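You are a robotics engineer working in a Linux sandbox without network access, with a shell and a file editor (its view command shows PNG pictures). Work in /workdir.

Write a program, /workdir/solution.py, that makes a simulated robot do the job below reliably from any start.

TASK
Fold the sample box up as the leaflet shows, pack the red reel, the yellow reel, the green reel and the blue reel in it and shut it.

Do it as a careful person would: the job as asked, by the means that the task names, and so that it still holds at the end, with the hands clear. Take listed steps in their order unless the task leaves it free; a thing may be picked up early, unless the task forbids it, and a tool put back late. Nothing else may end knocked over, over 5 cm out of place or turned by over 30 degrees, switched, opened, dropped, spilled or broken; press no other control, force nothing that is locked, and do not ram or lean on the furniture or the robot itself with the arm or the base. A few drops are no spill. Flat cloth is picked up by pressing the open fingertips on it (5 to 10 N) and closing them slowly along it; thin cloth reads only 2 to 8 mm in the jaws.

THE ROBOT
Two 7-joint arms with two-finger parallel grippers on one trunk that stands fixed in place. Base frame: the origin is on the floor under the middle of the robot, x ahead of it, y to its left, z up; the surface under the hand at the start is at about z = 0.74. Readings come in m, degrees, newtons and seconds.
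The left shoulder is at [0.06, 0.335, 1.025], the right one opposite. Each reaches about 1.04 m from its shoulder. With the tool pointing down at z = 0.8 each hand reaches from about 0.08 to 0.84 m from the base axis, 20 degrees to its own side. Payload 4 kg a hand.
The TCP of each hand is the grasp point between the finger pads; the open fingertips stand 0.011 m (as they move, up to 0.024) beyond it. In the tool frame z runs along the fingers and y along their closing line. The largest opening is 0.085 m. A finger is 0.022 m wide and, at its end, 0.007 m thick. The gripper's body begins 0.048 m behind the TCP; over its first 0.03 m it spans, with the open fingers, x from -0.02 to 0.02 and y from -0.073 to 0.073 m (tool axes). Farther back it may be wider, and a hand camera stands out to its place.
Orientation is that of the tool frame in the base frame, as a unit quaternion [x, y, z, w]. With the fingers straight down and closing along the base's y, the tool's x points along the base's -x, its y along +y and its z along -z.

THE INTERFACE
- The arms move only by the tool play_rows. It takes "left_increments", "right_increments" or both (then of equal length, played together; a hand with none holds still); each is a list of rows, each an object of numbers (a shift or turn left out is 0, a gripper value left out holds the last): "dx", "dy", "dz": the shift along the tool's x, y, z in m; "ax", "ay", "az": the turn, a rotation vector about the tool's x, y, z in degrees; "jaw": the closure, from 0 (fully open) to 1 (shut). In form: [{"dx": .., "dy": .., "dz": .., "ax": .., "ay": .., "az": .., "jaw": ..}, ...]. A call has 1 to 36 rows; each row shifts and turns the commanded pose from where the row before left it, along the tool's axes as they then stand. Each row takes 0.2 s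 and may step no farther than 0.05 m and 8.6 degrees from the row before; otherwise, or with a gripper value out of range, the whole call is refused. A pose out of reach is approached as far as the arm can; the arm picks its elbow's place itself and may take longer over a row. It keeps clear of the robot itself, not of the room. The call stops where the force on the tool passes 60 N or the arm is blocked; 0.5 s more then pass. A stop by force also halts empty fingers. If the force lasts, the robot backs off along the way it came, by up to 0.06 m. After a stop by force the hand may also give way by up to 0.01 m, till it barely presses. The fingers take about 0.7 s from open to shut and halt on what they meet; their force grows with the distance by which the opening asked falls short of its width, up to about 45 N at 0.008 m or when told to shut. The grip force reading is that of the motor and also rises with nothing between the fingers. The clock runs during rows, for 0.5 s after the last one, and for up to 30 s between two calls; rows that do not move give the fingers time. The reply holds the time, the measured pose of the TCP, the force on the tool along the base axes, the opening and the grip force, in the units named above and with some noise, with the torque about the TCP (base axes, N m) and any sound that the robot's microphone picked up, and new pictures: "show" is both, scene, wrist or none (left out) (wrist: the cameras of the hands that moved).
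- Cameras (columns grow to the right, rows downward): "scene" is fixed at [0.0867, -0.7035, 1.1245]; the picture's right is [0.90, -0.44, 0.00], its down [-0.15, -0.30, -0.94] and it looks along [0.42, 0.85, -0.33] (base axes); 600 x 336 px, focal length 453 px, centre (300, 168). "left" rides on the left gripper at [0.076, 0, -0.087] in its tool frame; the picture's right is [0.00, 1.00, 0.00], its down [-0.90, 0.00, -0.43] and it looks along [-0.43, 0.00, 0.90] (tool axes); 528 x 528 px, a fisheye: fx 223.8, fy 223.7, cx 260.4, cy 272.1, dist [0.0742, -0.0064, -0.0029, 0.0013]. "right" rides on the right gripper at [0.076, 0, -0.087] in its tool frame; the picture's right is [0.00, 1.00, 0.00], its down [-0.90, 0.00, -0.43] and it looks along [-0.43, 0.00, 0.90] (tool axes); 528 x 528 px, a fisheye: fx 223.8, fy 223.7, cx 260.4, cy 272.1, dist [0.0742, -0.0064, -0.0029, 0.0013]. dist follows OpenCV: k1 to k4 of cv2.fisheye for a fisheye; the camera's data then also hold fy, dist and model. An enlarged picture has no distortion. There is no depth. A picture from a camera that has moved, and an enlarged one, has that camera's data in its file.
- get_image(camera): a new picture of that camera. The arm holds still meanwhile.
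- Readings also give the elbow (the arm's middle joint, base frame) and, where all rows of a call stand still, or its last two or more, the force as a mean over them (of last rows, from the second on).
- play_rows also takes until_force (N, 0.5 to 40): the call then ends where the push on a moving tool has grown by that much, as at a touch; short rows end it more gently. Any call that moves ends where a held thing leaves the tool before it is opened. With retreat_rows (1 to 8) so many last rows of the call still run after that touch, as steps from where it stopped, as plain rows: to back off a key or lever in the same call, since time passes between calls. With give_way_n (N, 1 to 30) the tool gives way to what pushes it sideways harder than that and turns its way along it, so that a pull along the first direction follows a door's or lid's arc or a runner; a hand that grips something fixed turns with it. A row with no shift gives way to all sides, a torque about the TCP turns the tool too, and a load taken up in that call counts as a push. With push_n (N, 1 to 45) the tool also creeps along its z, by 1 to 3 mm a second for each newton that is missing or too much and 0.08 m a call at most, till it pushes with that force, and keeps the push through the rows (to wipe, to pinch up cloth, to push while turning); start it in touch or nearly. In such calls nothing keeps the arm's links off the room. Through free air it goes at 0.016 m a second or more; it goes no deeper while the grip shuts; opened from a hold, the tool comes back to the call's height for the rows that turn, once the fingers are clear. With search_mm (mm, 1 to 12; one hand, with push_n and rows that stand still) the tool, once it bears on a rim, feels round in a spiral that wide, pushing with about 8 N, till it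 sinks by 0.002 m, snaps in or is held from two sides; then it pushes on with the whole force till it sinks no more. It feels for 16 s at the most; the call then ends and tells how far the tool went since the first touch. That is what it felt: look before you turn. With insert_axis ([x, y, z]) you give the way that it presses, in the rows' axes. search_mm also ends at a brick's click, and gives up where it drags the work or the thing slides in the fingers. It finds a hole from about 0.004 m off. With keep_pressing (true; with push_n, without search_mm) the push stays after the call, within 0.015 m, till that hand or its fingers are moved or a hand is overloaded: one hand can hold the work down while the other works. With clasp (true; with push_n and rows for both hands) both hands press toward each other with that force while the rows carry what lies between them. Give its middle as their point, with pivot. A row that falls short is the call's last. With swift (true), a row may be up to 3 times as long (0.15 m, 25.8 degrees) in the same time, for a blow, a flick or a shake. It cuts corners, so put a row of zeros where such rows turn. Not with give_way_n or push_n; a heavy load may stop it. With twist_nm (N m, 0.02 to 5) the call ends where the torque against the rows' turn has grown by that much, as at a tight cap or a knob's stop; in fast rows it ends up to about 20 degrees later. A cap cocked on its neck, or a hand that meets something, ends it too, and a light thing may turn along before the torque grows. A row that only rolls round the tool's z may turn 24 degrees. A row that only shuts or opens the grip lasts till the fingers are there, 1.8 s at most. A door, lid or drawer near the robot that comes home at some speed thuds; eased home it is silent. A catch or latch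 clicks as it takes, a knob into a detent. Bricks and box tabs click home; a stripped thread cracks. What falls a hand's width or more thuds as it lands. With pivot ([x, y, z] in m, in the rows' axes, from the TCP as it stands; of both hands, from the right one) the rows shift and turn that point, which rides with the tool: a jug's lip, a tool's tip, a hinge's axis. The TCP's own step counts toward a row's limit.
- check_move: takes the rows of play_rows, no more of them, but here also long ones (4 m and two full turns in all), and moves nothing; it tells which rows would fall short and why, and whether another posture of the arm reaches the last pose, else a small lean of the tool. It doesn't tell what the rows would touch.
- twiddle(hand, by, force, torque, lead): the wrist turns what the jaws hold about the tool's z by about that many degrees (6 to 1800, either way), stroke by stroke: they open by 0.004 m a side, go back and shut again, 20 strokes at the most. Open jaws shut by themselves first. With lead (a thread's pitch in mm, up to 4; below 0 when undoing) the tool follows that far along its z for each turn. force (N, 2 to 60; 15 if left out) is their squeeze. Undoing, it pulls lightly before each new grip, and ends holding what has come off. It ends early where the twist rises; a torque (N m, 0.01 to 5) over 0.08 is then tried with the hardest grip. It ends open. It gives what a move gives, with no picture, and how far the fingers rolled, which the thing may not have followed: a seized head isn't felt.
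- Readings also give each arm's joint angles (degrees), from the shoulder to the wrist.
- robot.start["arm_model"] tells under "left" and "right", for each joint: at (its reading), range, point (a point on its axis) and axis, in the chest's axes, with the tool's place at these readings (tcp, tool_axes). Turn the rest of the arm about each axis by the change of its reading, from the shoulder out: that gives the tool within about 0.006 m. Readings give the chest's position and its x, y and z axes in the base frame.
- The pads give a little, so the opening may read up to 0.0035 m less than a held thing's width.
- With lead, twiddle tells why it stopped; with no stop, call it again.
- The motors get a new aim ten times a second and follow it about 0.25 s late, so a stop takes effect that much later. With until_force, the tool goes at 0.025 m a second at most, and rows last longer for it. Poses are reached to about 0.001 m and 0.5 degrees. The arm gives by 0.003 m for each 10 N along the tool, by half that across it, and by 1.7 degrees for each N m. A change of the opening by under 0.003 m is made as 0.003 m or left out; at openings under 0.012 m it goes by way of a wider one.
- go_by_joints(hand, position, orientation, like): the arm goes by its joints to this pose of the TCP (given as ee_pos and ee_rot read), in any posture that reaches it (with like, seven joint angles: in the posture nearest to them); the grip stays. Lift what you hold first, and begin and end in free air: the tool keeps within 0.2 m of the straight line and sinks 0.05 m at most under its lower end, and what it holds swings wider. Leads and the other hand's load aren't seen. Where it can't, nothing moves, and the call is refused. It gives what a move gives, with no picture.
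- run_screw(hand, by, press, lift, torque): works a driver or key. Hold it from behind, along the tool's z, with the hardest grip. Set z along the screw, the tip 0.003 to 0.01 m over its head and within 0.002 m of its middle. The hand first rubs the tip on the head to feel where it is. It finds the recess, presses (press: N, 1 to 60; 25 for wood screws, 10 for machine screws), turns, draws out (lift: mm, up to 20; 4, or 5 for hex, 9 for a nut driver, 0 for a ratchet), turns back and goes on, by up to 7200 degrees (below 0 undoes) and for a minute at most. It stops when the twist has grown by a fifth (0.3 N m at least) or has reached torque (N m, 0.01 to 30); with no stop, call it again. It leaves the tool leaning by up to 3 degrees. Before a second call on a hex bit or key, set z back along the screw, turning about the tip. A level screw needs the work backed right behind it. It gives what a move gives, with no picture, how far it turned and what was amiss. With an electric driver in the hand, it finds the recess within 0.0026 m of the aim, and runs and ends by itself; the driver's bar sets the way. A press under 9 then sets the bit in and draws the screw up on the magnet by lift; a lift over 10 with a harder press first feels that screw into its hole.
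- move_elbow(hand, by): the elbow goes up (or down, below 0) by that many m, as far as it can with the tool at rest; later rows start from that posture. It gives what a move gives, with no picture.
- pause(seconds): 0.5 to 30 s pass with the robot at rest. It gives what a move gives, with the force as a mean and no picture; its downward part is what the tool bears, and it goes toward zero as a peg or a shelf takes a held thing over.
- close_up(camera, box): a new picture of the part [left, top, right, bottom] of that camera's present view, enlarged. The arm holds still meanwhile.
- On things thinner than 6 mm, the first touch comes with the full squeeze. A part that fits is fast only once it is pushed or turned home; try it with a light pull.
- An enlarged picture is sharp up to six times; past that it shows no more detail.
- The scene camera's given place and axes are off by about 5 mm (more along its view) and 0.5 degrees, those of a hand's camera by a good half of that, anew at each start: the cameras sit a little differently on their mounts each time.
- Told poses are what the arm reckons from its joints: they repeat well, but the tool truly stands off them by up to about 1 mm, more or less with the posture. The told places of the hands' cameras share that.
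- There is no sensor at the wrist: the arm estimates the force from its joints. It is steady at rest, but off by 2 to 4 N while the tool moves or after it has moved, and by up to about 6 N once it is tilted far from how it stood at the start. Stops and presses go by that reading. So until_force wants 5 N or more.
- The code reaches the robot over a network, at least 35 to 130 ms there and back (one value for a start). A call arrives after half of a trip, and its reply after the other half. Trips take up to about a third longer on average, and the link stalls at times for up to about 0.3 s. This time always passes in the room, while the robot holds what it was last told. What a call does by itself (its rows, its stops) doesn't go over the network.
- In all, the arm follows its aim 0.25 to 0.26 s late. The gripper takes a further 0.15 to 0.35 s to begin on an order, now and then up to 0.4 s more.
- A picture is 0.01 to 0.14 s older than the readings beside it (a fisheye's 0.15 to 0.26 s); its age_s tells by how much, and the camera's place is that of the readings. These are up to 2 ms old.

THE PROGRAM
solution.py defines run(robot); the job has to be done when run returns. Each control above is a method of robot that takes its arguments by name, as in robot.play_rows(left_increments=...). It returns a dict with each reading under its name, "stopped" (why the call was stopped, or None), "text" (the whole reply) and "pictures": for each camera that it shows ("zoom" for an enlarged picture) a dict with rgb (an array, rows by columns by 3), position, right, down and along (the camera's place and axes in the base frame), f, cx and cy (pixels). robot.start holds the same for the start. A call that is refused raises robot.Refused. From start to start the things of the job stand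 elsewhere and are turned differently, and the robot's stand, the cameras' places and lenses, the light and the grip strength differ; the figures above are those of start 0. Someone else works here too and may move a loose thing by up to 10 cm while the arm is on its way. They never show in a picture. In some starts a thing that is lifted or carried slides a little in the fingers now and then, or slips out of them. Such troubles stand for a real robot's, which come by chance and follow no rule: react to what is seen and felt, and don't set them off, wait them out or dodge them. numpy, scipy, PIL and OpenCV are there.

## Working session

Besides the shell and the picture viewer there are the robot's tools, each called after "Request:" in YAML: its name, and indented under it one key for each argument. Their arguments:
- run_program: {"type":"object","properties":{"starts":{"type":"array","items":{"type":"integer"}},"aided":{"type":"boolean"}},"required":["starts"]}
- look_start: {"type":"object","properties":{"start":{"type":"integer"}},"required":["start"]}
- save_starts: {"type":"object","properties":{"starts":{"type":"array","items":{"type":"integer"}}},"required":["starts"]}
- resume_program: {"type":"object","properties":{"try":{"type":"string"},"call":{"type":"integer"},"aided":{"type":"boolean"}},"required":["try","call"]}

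Start 0 reads:
t: 0.0
left_ee_pos: [0.5232, 0.1461, 0.9841]
left_ee_rot: [0.0, 1.0, 0.0, 0.0]
left_force: [0.0, 0.0, 0.0]
left_moment: [0.0, 0.0, 0.0]
left_gripper_width: 0.0853
left_finger_force: 0.1
left_joint angles: [2.1, 32.4, -32.8, 79.3, 17.7, 73.3, 144.1]
left_elbow: [0.2828, 0.328, 1.3821]
right_ee_pos: [0.4895, -0.2368, 1.0201]
right_ee_rot: [0.0, 1.0, 0.0, 0.001]
right_force: [0.0, 0.0, 0.0]
right_moment: [0.0, 0.0, 0.0]
right_gripper_width: 0.0853
right_finger_force: 0.0
right_joint angles: [-26.0, 31.3, -62.0, 86.5, 27.9, 78.9, 142.1]
right_elbow: [0.249, -0.4311, 1.3868]
chest position: [-0.0002, 0.0001, 1.0248]
chest axes: [[1.0, 0.0004, 0.0], [-0.0004, 1.0, 0.0], [0.0, 0.0, 1.0]]
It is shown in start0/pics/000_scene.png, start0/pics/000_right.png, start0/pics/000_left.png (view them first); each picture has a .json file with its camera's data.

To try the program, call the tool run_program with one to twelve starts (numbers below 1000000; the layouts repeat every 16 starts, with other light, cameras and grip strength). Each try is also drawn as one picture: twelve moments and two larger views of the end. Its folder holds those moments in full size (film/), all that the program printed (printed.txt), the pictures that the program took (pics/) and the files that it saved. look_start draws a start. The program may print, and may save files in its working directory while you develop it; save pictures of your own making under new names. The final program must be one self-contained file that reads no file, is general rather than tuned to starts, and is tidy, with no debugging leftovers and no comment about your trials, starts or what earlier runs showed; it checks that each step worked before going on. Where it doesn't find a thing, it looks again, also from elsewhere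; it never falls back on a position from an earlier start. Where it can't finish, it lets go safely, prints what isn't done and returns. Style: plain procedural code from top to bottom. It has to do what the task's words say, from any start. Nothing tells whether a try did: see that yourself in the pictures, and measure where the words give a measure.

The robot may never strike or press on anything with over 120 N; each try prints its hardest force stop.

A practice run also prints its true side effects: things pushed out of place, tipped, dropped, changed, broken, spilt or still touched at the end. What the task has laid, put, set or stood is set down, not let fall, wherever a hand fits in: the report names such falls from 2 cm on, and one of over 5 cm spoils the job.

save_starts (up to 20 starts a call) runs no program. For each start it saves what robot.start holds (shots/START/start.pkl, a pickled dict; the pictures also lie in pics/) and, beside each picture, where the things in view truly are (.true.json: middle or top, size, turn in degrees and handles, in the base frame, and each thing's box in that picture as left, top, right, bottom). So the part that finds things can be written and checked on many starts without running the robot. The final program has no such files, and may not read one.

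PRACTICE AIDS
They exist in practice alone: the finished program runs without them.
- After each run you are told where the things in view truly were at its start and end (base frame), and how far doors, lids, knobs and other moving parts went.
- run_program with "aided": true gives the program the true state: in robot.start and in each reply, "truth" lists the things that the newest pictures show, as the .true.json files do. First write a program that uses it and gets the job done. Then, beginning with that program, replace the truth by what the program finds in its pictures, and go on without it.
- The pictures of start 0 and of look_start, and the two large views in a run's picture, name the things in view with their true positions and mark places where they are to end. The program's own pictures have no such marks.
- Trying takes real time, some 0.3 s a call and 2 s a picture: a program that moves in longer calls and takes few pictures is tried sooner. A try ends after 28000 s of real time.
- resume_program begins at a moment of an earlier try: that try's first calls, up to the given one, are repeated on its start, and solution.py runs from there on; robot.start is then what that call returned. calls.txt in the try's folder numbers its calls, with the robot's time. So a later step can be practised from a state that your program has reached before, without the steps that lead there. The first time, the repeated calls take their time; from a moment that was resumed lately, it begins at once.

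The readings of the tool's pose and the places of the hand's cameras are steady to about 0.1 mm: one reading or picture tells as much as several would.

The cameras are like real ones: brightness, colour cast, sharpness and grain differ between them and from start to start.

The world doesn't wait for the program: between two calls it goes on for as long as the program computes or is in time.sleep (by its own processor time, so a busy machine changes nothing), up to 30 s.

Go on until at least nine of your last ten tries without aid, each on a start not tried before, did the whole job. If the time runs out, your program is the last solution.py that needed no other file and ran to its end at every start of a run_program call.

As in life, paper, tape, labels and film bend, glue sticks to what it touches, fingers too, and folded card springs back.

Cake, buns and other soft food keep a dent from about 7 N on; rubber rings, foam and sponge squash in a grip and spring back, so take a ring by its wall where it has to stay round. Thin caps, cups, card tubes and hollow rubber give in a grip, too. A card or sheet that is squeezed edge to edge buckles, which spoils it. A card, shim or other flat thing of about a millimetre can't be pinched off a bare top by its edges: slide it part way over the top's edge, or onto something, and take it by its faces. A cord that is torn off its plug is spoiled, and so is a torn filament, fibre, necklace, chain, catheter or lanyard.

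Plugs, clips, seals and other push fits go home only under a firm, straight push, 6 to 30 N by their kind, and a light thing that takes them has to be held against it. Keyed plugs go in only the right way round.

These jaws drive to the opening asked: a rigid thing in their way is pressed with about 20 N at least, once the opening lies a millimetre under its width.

```bash
cd /workdir; ls -laR . | head -50; cat start0/pics/*.json; nproc; python3 -V
```

```text
.:
total 16
drwxr-xr-x  4 agent agent 4096 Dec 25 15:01 .
drwxr-xr-x 22 root  root  4096 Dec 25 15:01 ..
drwxr-xr-x  2 agent agent 4096 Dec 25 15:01 pics
drwxr-xr-x  3 agent agent 4096 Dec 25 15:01 start0

./pics:
total 8
drwxr-xr-x 2 agent agent 4096 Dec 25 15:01 .
drwxr-xr-x 4 agent agent 4096 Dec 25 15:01 ..

./start0:
total 12
drwxr-xr-x 3 agent agent 4096 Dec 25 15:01 .
drwxr-xr-x 4 agent agent 4096 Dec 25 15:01 ..
drwxr-xr-x 2 agent agent 4096 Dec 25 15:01 pics

./start0/pics:
total 968
drwxr-xr-x 2 agent agent   4096 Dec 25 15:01 .
drwxr-xr-x 3 agent agent   4096 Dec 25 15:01 ..
-rw-r--r-- 1 agent agent    273 Jan  1  1970 000_left.json
-rw-r--r-- 1 agent agent 361169 Jan  1  1970 000_left.png
-rw-r--r-- 1 agent agent    273 Jan  1  1970 000_right.json
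-rw-r--r-- 1 agent agent 331618 Jan  1  1970 000_right.png
-rw-r--r-- 1 agent agent    198 Jan  1  1970 000_scene.json
-rw-r--r-- 1 agent agent 274343 Jan  1  1970 000_scene.png
{"position": [0.4466, 0.1457, 1.0707], "right": [0.0005, 1.0, -0.0008], "down": [0.9029, -0.0002, 0.4298], "along": [0.4298, -0.001, -0.9029], "f": 223.8, "cx": 260.4, "cy": 272.1, "fy": 223.7, "dist": [0.0742, -0.0064, -0.0029, 0.0013], "model": "fisheye", "age_s": 0.233}{"position": [0.4127, -0.2371, 1.1074], "right": [0.0008, 1.0, -0.0003], "down": [0.902, -0.0006, 0.4317], "along": [0.4317, -0.0006, -0.902], "f": 223.8, "cx": 260.4, "cy": 272.1, "fy": 223.7, "dist": [0.0742, -0.0064, -0.0029, 0.0013], "model": "fisheye", "age_s": 0.177}{"position": [0.0867, -0.7035, 1.1245], "right": [0.8978, -0.4404, 0.0], "down": [-0.1454, -0.2963, -0.944], "along": [0.4158, 0.8475, -0.3301], "f": 453.1, "cx": 300.0, "cy": 168.0, "age_s": 0.055}2
Python 3.13.15
```

View /workdir/start0/pics/000_scene.png

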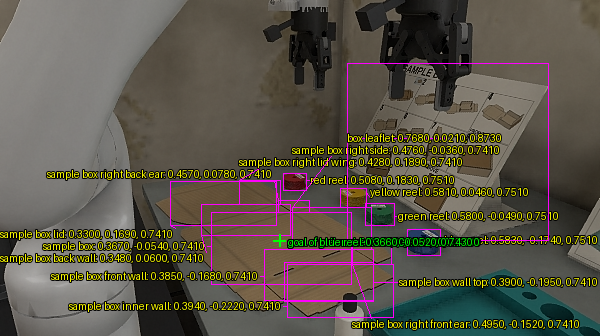

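View /workdir/start0/pics/000_right.png

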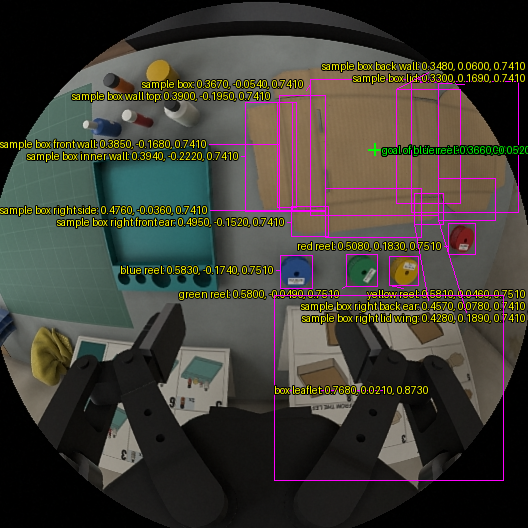

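View /workdir/start0/pics/000_left.png

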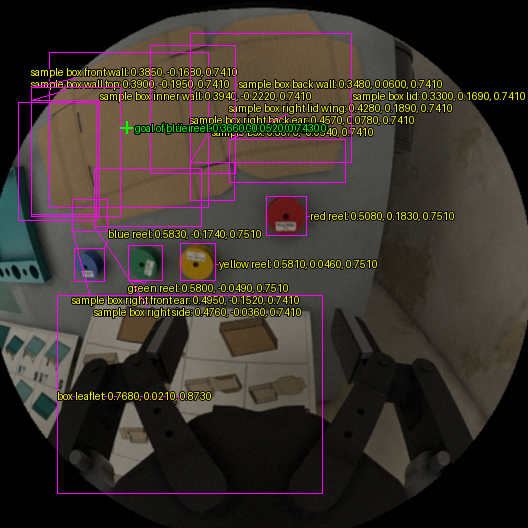

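Request:
save_starts:
  starts: [0,1,2,3,4,5,6,7,8,9,10,11,12,13,14,15]

```text
shots/0: start.pkl, pics/000_scene.true.json, pics/000_right.true.json, pics/000_left.true.json
shots/1: start.pkl, pics/000_scene.true.json, pics/000_right.true.json, pics/000_left.true.json
shots/2: start.pkl, pics/000_scene.true.json, pics/000_right.true.json, pics/000_left.true.json
shots/3: start.pkl, pics/000_scene.true.json, pics/000_right.true.json, pics/000_left.true.json
shots/4: start.pkl, pics/000_scene.true.json, pics/000_right.true.json, pics/000_left.true.json
shots/5: start.pkl, pics/000_scene.true.json, pics/000_right.true.json, pics/000_left.true.json
shots/6: start.pkl, pics/000_scene.true.json, pics/000_right.true.json, pics/000_left.true.json
shots/7: start.pkl, pics/000_scene.true.json, pics/000_right.true.json, pics/000_left.true.json
shots/8: start.pkl, pics/000_scene.true.json, pics/000_right.true.json, pics/000_left.true.json
shots/9: start.pkl, pics/000_scene.true.json, pics/000_right.true.json, pics/000_left.true.json
shots/10: start.pkl, pics/000_scene.true.json, pics/000_right.true.json, pics/000_left.true.json
shots/11: start.pkl, pics/000_scene.true.json, pics/000_right.true.json, pics/000_left.true.json
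shots/12: start.pkl, pics/000_scene.true.json, pics/000_right.true.json, pics/000_left.true.json
shots/13: start.pkl, pics/000_scene.true.json, pics/000_right.true.json, pics/000_left.true.json
shots/14: start.pkl, pics/000_scene.true.json, pics/000_right.true.json, pics/000_left.true.json
shots/15: start.pkl, pics/000_scene.true.json, pics/000_right.true.json, pics/000_left.true.json
```

```bash
cd /workdir; ls -R shots | head -40; cat shots/0/pics/*true.json | head -150
```

```text
shots:
0
1
10
11
12
13
14
15
2
3
4
5
6
7
8
9

shots/0:
pics
start.pkl

shots/0/pics:
000_left.json
000_left.png
000_left.true.json
000_right.json
000_right.png
000_right.true.json
000_scene.json
000_scene.png
000_scene.true.json

shots/1:
pics
start.pkl

shots/1/pics:
000_left.json
000_left.png
{"time_s": 0.0, "things": [{"name": "sample box", "centre": [0.367, -0.054, 0.741], "size": [0.173, 0.183, 0.003], "yaw": 9.0, "tilt": 0, "foot_top_z": [0.74, 0.743], "box": [49, 52, 208, 207]}, {"name": "red reel", "centre": [0.508, 0.183, 0.751], "size": [0.054, 0.054, 0.022], "yaw": 90.0, "tilt": 0, "foot_top_z": [0.74, 0.762], "box": [266, 196, 306, 235]}, {"name": "sample box inside", "top": [0.366, -0.052, 0.743], "size": [0.146, 0.146], "yaw": 9.0}, {"name": "yellow reel", "centre": [0.581, 0.046, 0.751], "size": [0.054, 0.054, 0.022], "yaw": -98.0, "tilt": 0, "foot_top_z": [0.74, 0.762], "box": [180, 243, 215, 280]}, {"name": "green reel", "centre": [0.58, -0.049, 0.751], "size": [0.054, 0.054, 0.022], "yaw": 155.0, "tilt": 0, "foot_top_z": [0.74, 0.762], "box": [128, 245, 162, 280]}, {"name": "blue reel", "centre": [0.583, -0.174, 0.751], "size": [0.054, 0.054, 0.022], "yaw": 90.0, "tilt": 0, "foot_top_z": [0.74, 0.762], "box": [74, 248, 104, 281]}, {"name": "sample box right back ear", "centre":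 [0.457, 0.078, 0.741], "handles": [[0.449, 0.097, 0.741]], "moves": "turns", "axis": [0.99, 0.16, 0.0], "pivot": [0.462, 0.051, 0.741], "now": 0.0, "shut_open": [90.0, 0.0], "box": [190, 162, 234, 200]}, {"name": "sample box right lid wing", "centre": [0.428, 0.189, 0.741], "handles": [[0.44, 0.202, 0.741]], "moves": "turns", "axis": [0.16, -0.99, 0.0], "pivot": [0.411, 0.183, 0.741], "now": 0.0, "shut_open": [90.0, 0.0], "box": [229, 139, 345, 182]}, {"name": "sample box right front ear", "centre": [0.495, -0.152, 0.741], "handles": [[0.494, -0.175, 0.741]], "moves": "turns", "axis": [-0.99, -0.16, 0.0], "pivot": [0.491, -0.123, 0.741], "now": -0.0, "shut_open": [90.0, 0.0], "box": [72, 199, 107, 231]}, {"name": "sample box inner wall", "centre": [0.394, -0.222, 0.741], "handles": [[0.397, -0.237, 0.741]], "moves": "turns", "axis": [-0.99, -0.16, 0.0], "pivot": [0.39, -0.198, 0.741], "now": 0.0, "shut_open": [90.0, 0.0], "box": [18, 102, 96, 220]}, {"name": "sample box wall top", "centre": [0.39, -0.195, 0.741], "moves": "turns", "axis": [-0.99, -0.16, 0.0], "pivot": [0.389, -0.192, 0.741], "now": -0.0, "shut_open": [90.0, 0.0], "box": [31, 100, 99, 214]}, {"name": "sample box front wall", "centre": [0.385, -0.168, 0.741], "moves": "turns", "axis": [-0.99, -0.16, 0.0], "pivot": [0.381, -0.144, 0.741], "now": -0.0, "shut_open": [90.0, 0.0], "box": [31, 87, 120, 216]}, {"name": "sample box right side", "centre": [0.476, -0.036, 0.741], "moves": "turns", "axis": [0.16, -0.99, 0.0], "pivot": [0.452, -0.04, 0.741], "now": 0.0, "shut_open": [90.0, 0.0], "box": [94, 168, 201, 226]}, {"name": "sample box lid", "centre": [0.33, 0.169, 0.741], "moves": "turns", "axis": [0.99, 0.16, 0.0], "pivot": [0.344, 0.084, 0.741], "now": 0.0, "shut_open": [90.0, 0.0], "box": [190, 33, 351,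 162]}, {"name": "sample box back wall", "centre": [0.348, 0.06, 0.741], "moves": "turns", "axis": [0.99, 0.16, 0.0], "pivot": [0.352, 0.036, 0.741], "now": -0.0, "shut_open": [90.0, 0.0], "box": [150, 45, 235, 173]}, {"name": "box leaflet", "centre": [0.768, 0.021, 0.873], "size": [0.42, 0.193, 0.265], "yaw": -93.0, "tilt": 0, "foot_top_z": [0.74, 1.005], "box": [57, 295, 322, 493]}]}{"time_s": 0.0, "things": [{"name": "sample box", "centre": [0.367, -0.054, 0.741], "size": [0.173, 0.183, 0.003], "yaw": 9.0, "tilt": 0, "foot_top_z": [0.74, 0.743], "box": [310, 79, 438, 215]}, {"name": "red reel", "centre": [0.508, 0.183, 0.751], "size": [0.054, 0.054, 0.022], "yaw": 90.0, "tilt": 0, "foot_top_z": [0.74, 0.762], "box": [448, 223, 475, 254]}, {"name": "sample box inside", "top": [0.366, -0.052, 0.743], "size": [0.146, 0.146], "yaw": 9.0}, {"name": "yellow reel", "centre": [0.581, 0.046, 0.751], "size": [0.054, 0.054, 0.022], "yaw": -98.0, "tilt": 0, "foot_top_z": [0.74, 0.762], "box": [389, 256, 418, 285]}, {"name": "green reel", "centre": [0.58, -0.049, 0.751], "size": [0.054, 0.054, 0.022], "yaw": 155.0, "tilt": 0, "foot_top_z": [0.74, 0.762], "box": [346, 254, 377, 286]}, {"name": "blue reel", "centre": [0.583, -0.174, 0.751], "size": [0.054, 0.054, 0.022], "yaw": 90.0, "tilt": 0, "foot_top_z": [0.74, 0.762], "box": [280, 255, 312, 288]}, {"name": "sample box right back ear", "centre": [0.457, 0.078, 0.741], "handles": [[0.449, 0.097, 0.741]], "moves": "turns", "axis": [0.99, 0.16, 0.0], "pivot": [0.462, 0.051, 0.741], "now": 0.0, "shut_open": [90.0, 0.0], "box": [414, 193, 443, 224]}, {"name": "sample box right lid wing", "centre": [0.428, 0.189, 0.741], "handles": [[0.44, 0.202, 0.741]], "moves": "turns", "axis": [0.16, -0.99, 0.0], "pivot": [0.411, 0.183, 0.741], "now":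 0.0, "shut_open": [90.0, 0.0], "box": [438, 178, 495, 220]}, {"name": "sample box right front ear", "centre": [0.495, -0.152, 0.741], "handles": [[0.494, -0.175, 0.741]], "moves": "turns", "axis": [-0.99, -0.16, 0.0], "pivot": [0.491, -0.123, 0.741], "now": -0.0, "shut_open": [90.0, 0.0], "box": [291, 206, 328, 236]}, {"name": "sample box inner wall", "centre": [0.394, -0.222, 0.741], "handles": [[0.397, -0.237, 0.741]], "moves": "turns", "axis": [-0.99, -0.16, 0.0], "pivot": [0.39, -0.198, 0.741], "now": 0.0, "shut_open": [90.0, 0.0], "box": [245, 102, 292, 211]}, {"name": "sample box wall top", "centre": [0.39, -0.195, 0.741], "moves": "turns", "axis": [-0.99, -0.16, 0.0], "pivot": [0.389, -0.192, 0.741], "now": -0.0, "shut_open": [90.0, 0.0], "box": [277, 102, 296, 207]}, {"name": "sample box front wall", "centre": [0.385, -0.168, 0.741], "moves": "turns", "axis": [-0.99, -0.16, 0.0], "pivot": [0.381, -0.144, 0.741], "now": -0.0, "shut_open": [90.0, 0.0], "box": [279, 95, 325, 211]}, {"name": "sample box right side", "centre": [0.476, -0.036, 0.741], "moves": "turns", "axis": [0.16, -0.99, 0.0], "pivot": [0.452, -0.04, 0.741], "now": 0.0, "shut_open": [90.0, 0.0], "box": [325, 188, 421, 237]}, {"name": "sample box lid", "centre": [0.33, 0.169, 0.741], "moves": "turns", "axis": [0.99, 0.16, 0.0], "pivot": [0.344, 0.084, 0.741], "now": 0.0, "shut_open": [90.0, 0.0], "box": [411, 81, 518, 212]}, {"name": "sample box back wall", "centre": [0.348, 0.06, 0.741], "moves": "turns", "axis": [0.99, 0.16, 0.0], "pivot": [0.352, 0.036, 0.741], "now": -0.0, "shut_open": [90.0, 0.0], "box": [396, 89, 460, 203]}, {"name": "box leaflet", "centre": [0.768, 0.021, 0.873], "size": [0.42, 0.193, 0.265], "yaw": -93.0, "tilt": 0, "foot_top_z": [0.74, 1.005], "box": [274, 295, 503, 480]}]}{"time_s":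 0.0, "things": [{"name": "sample box", "centre": [0.367, -0.054, 0.741], "size": [0.173, 0.183, 0.003], "yaw": 9.0, "tilt": 0, "foot_top_z": [0.74, 0.743], "box": [211, 212, 351, 284]}, {"name": "red reel", "centre": [0.508, 0.183, 0.751], "size": [0.054, 0.054, 0.022], "yaw": 90.0, "tilt": 0, "foot_top_z": [0.74, 0.762], "box": [283, 173, 306, 190]}, {"name": "sample box inside", "top": [0.366, -0.052, 0.743], "size": [0.146, 0.146], "yaw": 9.0}, {"name": "yellow reel", "centre": [0.581, 0.046, 0.751], "size": [0.054, 0.054, 0.022], "yaw": -98.0, "tilt": 0, "foot_top_z": [0.74, 0.762], "box": [340, 188, 366, 207]}, {"name": "green reel", "centre": [0.58, -0.049, 0.751], "size": [0.054, 0.054, 0.022], "yaw": 155.0, "tilt": 0, "foot_top_z": [0.74, 0.762], "box": [365, 203, 394, 225]}, {"name": "blue reel", "centre": [0.583, -0.174, 0.751], "size": [0.054, 0.054, 0.022], "yaw": 90.0, "tilt": 0, "foot_top_z": [0.74, 0.762], "box": [407, 229, 440, 255]}, {"name": "sample box right back ear", "centre": [0.457, 0.078, 0.741], "handles": [[0.449, 0.097, 0.741]], "moves": "turns", "axis": [0.99, 0.16, 0.0], "pivot": [0.462, 0.051, 0.741], "now": 0.0, "shut_open": [90.0, 0.0], "box": [278, 200, 309, 212]}, {"name": "sample box right lid wing", "centre": [0.428, 0.189, 0.741], "handles": [[0.44, 0.202, 0.741]], "moves": "turns", "axis": [0.16, -0.99, 0.0], "pivot": [0.411, 0.183, 0.741], "now": 0.0, "shut_open": [90.0, 0.0], "box": [239, 180, 280, 204]}, {"name": "sample box right front ear", "centre": [0.495, -0.152, 0.741], "handles": [[0.494, -0.175, 0.741]], "moves": "turns", "axis": [-0.99, -0.16, 0.0], "pivot": [0.491, -0.123, 0.741], "now": -0.0, "shut_open": [90.0, 0.0], "box": [352, 241, 391, 264]}, {"name": "sample box inner wall", "centre": [0.394, -0.222, 0.741], "handles":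 [[0.397, -0.237, 0.741]], "moves": "turns", "axis": [-0.99, -0.16, 0.0], "pivot": [0.39, -0.198, 0.741], "now": 0.0, "shut_open": [90.0, 0.0], "box": [287, 264, 393, 317]}, {"name": "sample box wall top", "centre": [0.39, -0.195, 0.741], "moves": "turns", "axis": [-0.99, -0.16, 0.0], "pivot": [0.389, -0.192, 0.741], "now": -0.0, "shut_open": [90.0, 0.0], "box": [284, 262, 373, 301]}, {"name": "sample box front wall", "centre": [0.385, -0.168, 0.741], "moves": "turns", "axis": [-0.99, -0.16, 0.0], "pivot": [0.381, -0.144, 0.741], "now": -0.0, "shut_open": [90.0, 0.0], "box": [264, 249, 373, 300]}, {"name": "sample box right side", "centre": [0.476, -0.036, 0.741], "moves": "turns", "axis": [0.16, -0.99, 0.0], "pivot": [0.452, -0.04, 0.741], "now": 0.0, "shut_open": [90.0, 0.0], "box": [292, 207, 371, 249]}, {"name": "sample box lid", "centre": [0.33, 0.169, 0.741], "moves": "turns", "axis": [0.99, 0.16, 0.0], "pivot": [0.344, 0.084, 0.741], "now": 0.0, "shut_open": [90.0, 0.0], "box": [170, 181, 276, 225]}, {"name": "sample box back wall", "centre": [0.348, 0.06, 0.741], "moves": "turns", "axis": [0.99, 0.16, 0.0], "pivot": [0.352, 0.036, 0.741], "now": -0.0, "shut_open": [90.0, 0.0], "box": [201, 204, 290, 235]}, {"name": "box leaflet", "centre": [0.768, 0.021, 0.873], "size": [0.42, 0.193, 0.265], "yaw": -93.0, "tilt": 0, "foot_top_z": [0.74, 1.005], "box": [347, 63, 548, 240]}]}
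```

```bash
cd /workdir; cat > t1.py <<'E'
import json,pickle,numpy as np
from PIL import Image
for s in range(16):
    T={}
    for c in ('scene','left','right'):
        for t in json.load(open(f'shots/{s}/pics/000_{c}.true.json'))['things']: T[t['name']]=t
    st=pickle.load(open(f'shots/{s}/start.pkl','rb'))
    print(s, st['left_ee_pos'], st['right_ee_pos'], st['pictures']['scene']['position'])
    for n in ('sample box','sample box inside','red reel','yellow reel','green reel','blue reel','box leaflet'):
        t=T.get(n)
        if t: print('   ',n,t.get('centre',t.get('top')),t['size'],t['yaw'])
    print('   ',[n for n in T if not ('reel' in n)])
print(st.keys())
print(st['arm_model'])
print(st['text'])
for c in ('scene','left','right'):
    ims=[Image.open(f'shots/{s}/pics/000_{c}.png') for s in range(16)]
    w,h=ims[0].size
    for k in range(2):
        M=Image.new('RGB',(w*3,h*3))
        for i in range(8): M.paste(ims[k*8+i],((i%3)*w,(i//3)*h))
        M.save(f'pics/m_{c}{k}.png')
E
python3 t1.py
```

```text
0 [0.5232, 0.1461, 0.9841] [0.4895, -0.2368, 1.0201] [ 0.0867 -0.7035  1.1245]
    sample box [0.367, -0.054, 0.741] [0.173, 0.183, 0.003] 9.0
    sample box inside [0.366, -0.052, 0.743] [0.146, 0.146] 9.0
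    red reel [0.508, 0.183, 0.751] [0.054, 0.054, 0.022] 90.0
    yellow reel [0.581, 0.046, 0.751] [0.054, 0.054, 0.022] -98.0
    green reel [0.58, -0.049, 0.751] [0.054, 0.054, 0.022] 155.0
    blue reel [0.583, -0.174, 0.751] [0.054, 0.054, 0.022] 90.0
    box leaflet [0.768, 0.021, 0.873] [0.42, 0.193, 0.265] -93.0
    ['sample box', 'sample box inside', 'sample box right back ear', 'sample box right lid wing', 'sample box right front ear', 'sample box inner wall', 'sample box wall top', 'sample box front wall', 'sample box right side', 'sample box lid', 'sample box back wall', 'box leaflet']
1 [0.5622, 0.2764, 0.9716] [0.5272, -0.1298, 0.9751] [ 0.096  -0.6224  1.041 ]
    sample box [0.427, 0.02, 0.741] [0.173, 0.183, 0.003] -11.0
    sample box inside [0.427, 0.021, 0.743] [0.146, 0.146] -11.0
    red reel [0.677, 0.248, 0.751] [0.054, 0.054, 0.022] 167.0
    yellow reel [0.658, 0.148, 0.751] [0.054, 0.054, 0.022] -145.0
    green reel [0.641, 0.023, 0.751] [0.054, 0.054, 0.022] -56.0
    blue reel [0.652, -0.066, 0.751] [0.054, 0.054, 0.022] 68.0
    ['sample box', 'sample box inside', 'sample box right front ear', 'sample box right lid wing', 'sample box lid', 'sample box lid flap', 'sample box front wall', 'sample box wall top', 'sample box right side', 'sample box inner wall', 'sample box right back ear', 'sample box back wall']
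2 [0.5152, 0.1746, 0.9942] [0.4388, -0.1375, 1.0612] [ 0.1652 -0.0404  1.6914]
    sample box [0.358, 0.0, 0.741] [0.173, 0.183, 0.003] -4.0
    sample box inside [0.358, 0.002, 0.743] [0.146, 0.146] -4.0
    red reel [0.584, 0.208, 0.751] [0.054, 0.054, 0.022] 168.0
    yellow reel [0.64, 0.115, 0.751] [0.054, 0.054, 0.022] 159.0
    green reel [0.606, -0.054, 0.751] [0.054, 0.054, 0.022] -44.0
    blue reel [0.558, -0.195, 0.751] [0.054, 0.054, 0.022] -69.0
    ['sample box', 'sample box inside', 'sample box right lid wing', 'sample box right back ear', 'sample box lid', 'sample box back wall', 'sample box right side', 'sample box right front ear', 'sample box lid flap', 'sample box wall top', 'sample box front wall', 'sample box inner wall']
3 [0.5017, 0.2093, 1.005] [0.4917, -0.2309, 1.0628] [ 0.378  -1.1263  1.2537]
    sample box [0.434, 0.025, 0.741] [0.173, 0.183, 0.003] 11.0
    sample box inside [0.434, 0.026, 0.743] [0.146, 0.146] 11.0
    red reel [0.67, 0.212, 0.751] [0.054, 0.054, 0.022] 172.0
    yellow reel [0.678, 0.049, 0.751] [0.054, 0.054, 0.022] -103.0
    green reel [0.711, -0.079, 0.751] [0.054, 0.054, 0.022] 58.0
    blue reel [0.728, -0.227, 0.751] [0.054, 0.054, 0.022] 155.0
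    ['sample box', 'sample box inside', 'sample box right back ear', 'sample box right lid wing', 'sample box back wall', 'sample box lid', 'sample box right side', 'alcohol bottle', 'sample box lid flap', 'sample box inner wall', 'sample box left lid wing', 'sample box left back ear']
4 [0.4847, 0.2446, 1.0343] [0.5143, -0.1756, 1.0051] [ 0.0758 -1.07    1.3648]
    sample box [0.389, -0.105, 0.741] [0.173, 0.183, 0.003] 13.0
    sample box inside [0.389, -0.104, 0.743] [0.146, 0.146] 13.0
    red reel [0.565, 0.143, 0.751] [0.054, 0.054, 0.022] -115.0
    yellow reel [0.671, 0.136, 0.751] [0.054, 0.054, 0.022] 32.0
    green reel [0.614, 0.029, 0.751] [0.054, 0.054, 0.022] -52.0
    blue reel [0.622, -0.132, 0.751] [0.054, 0.054, 0.022] -41.0
    ['sample box', 'sample box inside', 'sample box right front ear', 'sample box right side', 'sample box front wall', 'sample box wall top', 'sample box inner wall', 'sample box right lid wing', 'sample box right back ear', 'sample box lid flap', 'sample box left front ear', 'alcohol bottle']
5 [0.5207, 0.1551, 0.9921] [0.489, -0.2366, 1.0563] [ 0.0985 -0.7064  1.1644]
    sample box [0.366, -0.037, 0.741] [0.173, 0.183, 0.003] 16.0
    sample box inside [0.366, -0.035, 0.743] [0.146, 0.146] 16.0
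    red reel [0.567, 0.166, 0.751] [0.054, 0.054, 0.022] 114.0
    yellow reel [0.554, 0.064, 0.751] [0.054, 0.054, 0.022] -102.0
    green reel [0.567, -0.015, 0.751] [0.054, 0.054, 0.022] 8.0
    blue reel [0.587, -0.145, 0.751] [0.054, 0.054, 0.022] -19.0
    ['sample box', 'sample box inside', 'sample box right back ear', 'sample box right lid wing', 'sample box right side', 'sample box back wall', 'sample box inner wall', 'sample box wall top', 'sample box lid', 'sample box right front ear', 'sample box front wall', 'alcohol bottle']
6 [0.4277, 0.1694, 1.0716] [0.5404, -0.317, 0.9827] [-0.0828 -1.0259  1.3516]
    sample box [0.378, -0.068, 0.741] [0.173, 0.183, 0.003] -11.0
    sample box inside [0.379, -0.066, 0.743] [0.146, 0.146] -11.0
    red reel [0.603, 0.073, 0.751] [0.054, 0.054, 0.022] 157.0
    yellow reel [0.61, 0.2, 0.751] [0.054, 0.054, 0.022] 110.0
    green reel [0.59, -0.034, 0.751] [0.054, 0.054, 0.022] 73.0
    blue reel [0.578, -0.173, 0.751] [0.054, 0.054, 0.022] -165.0
    ['sample box', 'sample box inside', 'teal caddy', 'sample box right front ear', 'alcohol bottle', 'needle case', 'sample box inner wall', 'sample box wall top', 'sample box lid', 'sample box front wall', 'sample box right side', 'sample box lid flap']
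7 [0.5037, 0.2031, 0.9804] [0.4949, -0.2243, 1.064] [ 0.2106 -0.7568  1.0393]
    sample box [0.371, 0.014, 0.741] [0.173, 0.183, 0.003] -8.0
    sample box inside [0.372, 0.016, 0.743] [0.146, 0.146] -8.0
    red reel [0.618, 0.178, 0.751] [0.054, 0.054, 0.022] 93.0
    yellow reel [0.621, 0.096, 0.751] [0.054, 0.054, 0.022] -72.0
    green reel [0.604, -0.005, 0.751] [0.054, 0.054, 0.022] 173.0
    blue reel [0.554, -0.167, 0.751] [0.054, 0.054, 0.022] -87.0
    ['sample box', 'sample box inside', 'sample box right lid wing', 'sample box right back ear', 'sample box lid', 'sample box back wall', 'sample box lid flap', 'sample box right side', 'sample box left lid wing', 'sample box left back ear', 'sample box right front ear', 'alcohol bottle']
8 [0.4382, 0.1392, 1.0771] [0.4958, -0.2234, 1.0416] [ 0.2217 -1.0871  1.2724]
    sample box [0.376, -0.035, 0.741] [0.173, 0.183, 0.003] 5.0
    sample box inside [0.376, -0.033, 0.743] [0.146, 0.146] 5.0
    red reel [0.639, 0.201, 0.751] [0.054, 0.054, 0.022] 100.0
    yellow reel [0.58, -0.24, 0.751] [0.054, 0.054, 0.022] -127.0
    green reel [0.609, -0.018, 0.751] [0.054, 0.054, 0.022] -164.0
    blue reel [0.589, -0.099, 0.751] [0.054, 0.054, 0.022] 11.0
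    ['sample box', 'sample box inside', 'sample box right front ear', 'sample box inner wall', 'sample box wall top', 'sample box front wall', 'alcohol bottle', 'sample box right back ear', 'sample box right lid wing', 'sample box back wall', 'sample box lid', 'sample box right side']
9 [0.5627, 0.2779, 0.9788] [0.5037, -0.2047, 0.9805] [ 0.1655 -0.796   1.1023]
    sample box [0.435, -0.053, 0.741] [0.173, 0.183, 0.003] 30.0
    sample box inside [0.434, -0.052, 0.743] [0.146, 0.146] 30.0
    red reel [0.658, 0.192, 0.751] [0.054, 0.054, 0.022] -110.0
    yellow reel [0.7, 0.026, 0.751] [0.054, 0.054, 0.022] -130.0
    green reel [0.721, -0.059, 0.751] [0.054, 0.054, 0.022] -78.0
    blue reel [0.715, -0.171, 0.751] [0.054, 0.054, 0.022] -72.0
    ['sample box', 'sample box inside', 'sample box inner wall', 'sample box wall top', 'sample box front wall', 'alcohol bottle', 'sample box left front ear', 'sample box right front ear', 'sample box right lid wing', 'needle case', 'sample box left side', 'sample box right back ear']
10 [0.481, 0.2523, 1.0325] [0.4987, -0.2158, 1.042] [ 0.1841 -0.7378  1.0389]
    sample box [0.441, -0.039, 0.741] [0.173, 0.183, 0.003] 14.0
    sample box inside [0.441, -0.037, 0.743] [0.146, 0.146] 14.0
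    red reel [0.616, 0.246, 0.751] [0.054, 0.054, 0.022] 41.0
    yellow reel [0.657, 0.158, 0.751] [0.054, 0.054, 0.022] 168.0
    green reel [0.684, -0.002, 0.751] [0.054, 0.054, 0.022] 111.0
    blue reel [0.665, -0.091, 0.751] [0.054, 0.054, 0.022] 53.0
    ['sample box', 'sample box inside', 'sample box right lid wing', 'sample box inner wall', 'alcohol bottle', 'sample box wall top', 'sample box front wall', 'sample box lid', 'sample box lid flap', 'sample box right front ear', 'needle case', 'sample box right back ear']
11 [0.5021, 0.2075, 1.024] [0.5062, -0.1964, 0.9831] [ 0.3646 -0.7915  1.1328]
    sample box [0.427, -0.003, 0.741] [0.173, 0.183, 0.003] -13.0
    sample box inside [0.427, -0.002, 0.743] [0.146, 0.146] -13.0
    red reel [0.669, 0.227, 0.751] [0.054, 0.054, 0.022] 28.0
    yellow reel [0.731, 0.089, 0.751] [0.054, 0.054, 0.022] 81.0
    green reel [0.586, -0.145, 0.751] [0.054, 0.054, 0.022] -167.0
    blue reel [0.753, -0.198, 0.751] [0.054, 0.054, 0.022] -29.0
    ['sample box', 'sample box inside', 'sample box right front ear', 'alcohol bottle', 'sample box inner wall', 'sample box wall top', 'sample box front wall', 'sample box lid', 'sample box right lid wing', 'sample box right side', 'sample box back wall', 'sample box lid flap']
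12 [0.5119, 0.1825, 1.0316] [0.5101, -0.1878, 0.9852] [0.092  0.6331 1.0324]
    sample box [0.612, 0.008, 0.741] [0.173, 0.183, 0.003] -9.0
    sample box inside [0.612, 0.009, 0.743] [0.146, 0.146] -9.0
    red reel [0.818, 0.15, 0.751] [0.054, 0.054, 0.022] 110.0
    yellow reel [0.853, 0.01, 0.751] [0.054, 0.054, 0.022] 96.0
    green reel [0.812, -0.179, 0.751] [0.054, 0.054, 0.022] 160.0
    blue reel [0.806, -0.075, 0.751] [0.054, 0.054, 0.022] -112.0
    ['sample box', 'sample box inside', 'alcohol bottle', 'sample box inner wall', 'sample box wall top', 'grease pot', 'sample box left front ear', 'sample box front wall', 'needle case', 'sample box left back ear', 'sample box left lid wing', 'nozzle tube']
13 [0.4979, 0.2167, 1.0188] [0.4305, -0.1619, 1.0725] [ 0.3796 -0.756   1.1978]
    sample box [0.357, -0.071, 0.741] [0.173, 0.183, 0.003] -11.0
    sample box inside [0.358, -0.069, 0.743] [0.146, 0.146] -11.0
    red reel [0.63, 0.213, 0.751] [0.054, 0.054, 0.022] 51.0
    yellow reel [0.615, 0.057, 0.751] [0.054, 0.054, 0.022] -60.0
    green reel [0.518, 0.276, 0.751] [0.054, 0.054, 0.022] 33.0
    blue reel [0.633, -0.039, 0.751] [0.054, 0.054, 0.022] 104.0
    ['sample box', 'sample box inside', 'sample box right lid wing', 'sample box lid flap', 'sample box lid', 'sample box right front ear', 'sample box right back ear', 'sample box right side', 'sample box left lid wing', 'sample box front wall', 'sample box back wall', 'sample box wall top']
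14 [0.4939, 0.2245, 0.9854] [0.4443, -0.1192, 1.0428] [ 0.1465 -0.6996  1.0803]
    sample box [0.411, 0.006, 0.741] [0.173, 0.183, 0.003] -8.0
    sample box inside [0.411, 0.008, 0.743] [0.146, 0.146] -8.0
    red reel [0.723, 0.3, 0.751] [0.054, 0.054, 0.022] -128.0
    yellow reel [0.642, 0.123, 0.751] [0.054, 0.054, 0.022] 61.0
    green reel [0.624, 0.026, 0.751] [0.054, 0.054, 0.022] -130.0
    blue reel [0.598, -0.073, 0.751] [0.054, 0.054, 0.022] 12.0
    ['sample box', 'sample box inside', 'sample box right lid wing', 'sample box lid', 'sample box lid flap', 'sample box back wall', 'sample box right back ear', 'sample box left lid wing', 'sample box front wall', 'sample box wall top', 'sample box right front ear', 'sample box inner wall']
15 [0.5294, 0.1219, 1.0044] [0.5354, -0.3264, 0.9941] [ 0.012  -0.7407  1.0615]
    sample box [0.377, -0.04, 0.741] [0.173, 0.183, 0.003] -10.0
    sample box inside [0.377, -0.038, 0.743] [0.146, 0.146] -10.0
    red reel [0.666, 0.064, 0.751] [0.054, 0.054, 0.022] -107.0
    yellow reel [0.667, -0.289, 0.751] [0.054, 0.054, 0.022] -166.0
    green reel [0.716, -0.104, 0.751] [0.054, 0.054, 0.022] -171.0
    blue reel [0.569, -0.147, 0.751] [0.054, 0.054, 0.022] -81.0
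    ['sample box', 'sample box inside', 'sample box right lid wing', 'sample box right back ear', 'alcohol bottle', 'teal caddy', 'sample box lid', 'sample box back wall', 'sample box right front ear', 'needle case', 'sample box right side', 'sample box lid flap']
dict_keys(['stopped', 'text', 't', 'left_ee_pos', 'left_ee_rot', 'left_force', 'left_moment', 'left_gripper_width', 'left_finger_force', 'left_joint angles', 'left_elbow', 'right_ee_pos', 'right_ee_rot', 'right_force', 'right_moment', 'right_gripper_width', 'right_finger_force', 'right_joint angles', 'right_elbow', 'chest position', 'chest axes', 'pictures', 'arm_model'])
{'left': {'at': [3.79, 34.31, -36.17, 73.41, 19.83, 78.43, 140.92], 'range': [[-175.0, 175.0], [-126.0, 126.0], [-175.0, 175.0], [2.0, 145.0], [-175.0, 175.0], [-117.0, 117.0], [-175.0, 175.0]], 'point': [[0.06, 0.33, -0.1284], [0.0604, 0.3354, 0.0], [0.1791, 0.3339, 0.1738], [0.294, 0.3211, 0.3497], [0.4491, 0.1875, 0.3101], [0.5296, 0.122, 0.2889], [0.5295, 0.1218, 0.1214]], 'axis': [[0.0, 0.0, -1.0], [0.0661, 0.9978, 0.0], [0.5624, -0.0372, 0.826], [0.5398, 0.7733, -0.3327], [0.7608, -0.6173, -0.2002], [0.63, 0.7766, -0.0003], [0.0001, -0.0004, -1.0]], 'slides': [False, False, False, False, False, False, False], 'tcp': [0.5295, 0.1217, -0.0206], 'tool_axes': [[-1.0, -0.0004, -0.0001], [-0.0004, 1.0, -0.0004], [0.0001, -0.0004, -1.0]]}, 'right': {'at': [-35.04, 39.44, -64.66, 82.55, 35.61, 80.18, 149.65], 'range': [[-175.0, 175.0], [-126.0, 126.0], [-175.0, 175.0], [2.0, 145.0], [-175.0, 175.0], [-117.0, 117.0], [-175.0, 175.0]], 'point': [[0.06, -0.33, -0.1284], [0.0569, -0.3344, 0.0], [0.1627, -0.4164, 0.1625], [0.27, -0.4883, 0.3286], [0.4452, -0.3797, 0.2969], [0.5352, -0.3268, 0.279], [0.5352, -0.3265, 0.1115]], 'axis': [[0.0, 0.0, 1.0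], [0.5742, 0.8187, 0.0], [-0.5201, 0.3648, -0.7722], [-0.3256, 0.7512, 0.5742], [-0.8504, -0.4981, 0.1695], [-0.5054, 0.8629, 0.0004], [-0.0007, -0.0009, 1.0]], 'slides': [False, False, False, False, False, False, False], 'tcp': [0.5353, -0.3264, -0.0305], 'tool_axes': [[-1.0, -0.0001, -0.0007], [-0.0001, 1.0, 0.0009], [0.0007, 0.0009, -1.0]]}}
t: 0.0
left_ee_pos: [0.5294, 0.1219, 1.0044]
left_ee_rot: [0.0, 1.0, 0.0, 0.0]
left_force: [0.0, 0.0, 0.0]
left_moment: [0.0, 0.0, 0.0]
left_gripper_width: 0.0853
left_finger_force: 0.0
left_joint angles: [3.8, 34.3, -36.2, 73.4, 19.8, 78.4, 140.9]
left_elbow: [0.2941, 0.321, 1.3741]
right_ee_pos: [0.5354, -0.3264, 0.9941]
right_ee_rot: [0.0, 1.0, 0.001, 0.0]
right_force: [0.0, 0.0, 0.0]
right_moment: [0.0, 0.0, 0.0]
right_gripper_width: 0.0853
right_finger_force: 0.0
right_joint angles: [-35.0, 39.4, -64.7, 82.5, 35.6, 80.2, 149.6]
right_elbow: [0.27, -0.4878, 1.353]
chest position: [-0.0, 0.0001, 1.0249]
chest axes: [[1.0, 0.0004, 0.0], [-0.0004, 1.0, 0.0], [0.0, 0.0, 1.0]]
```

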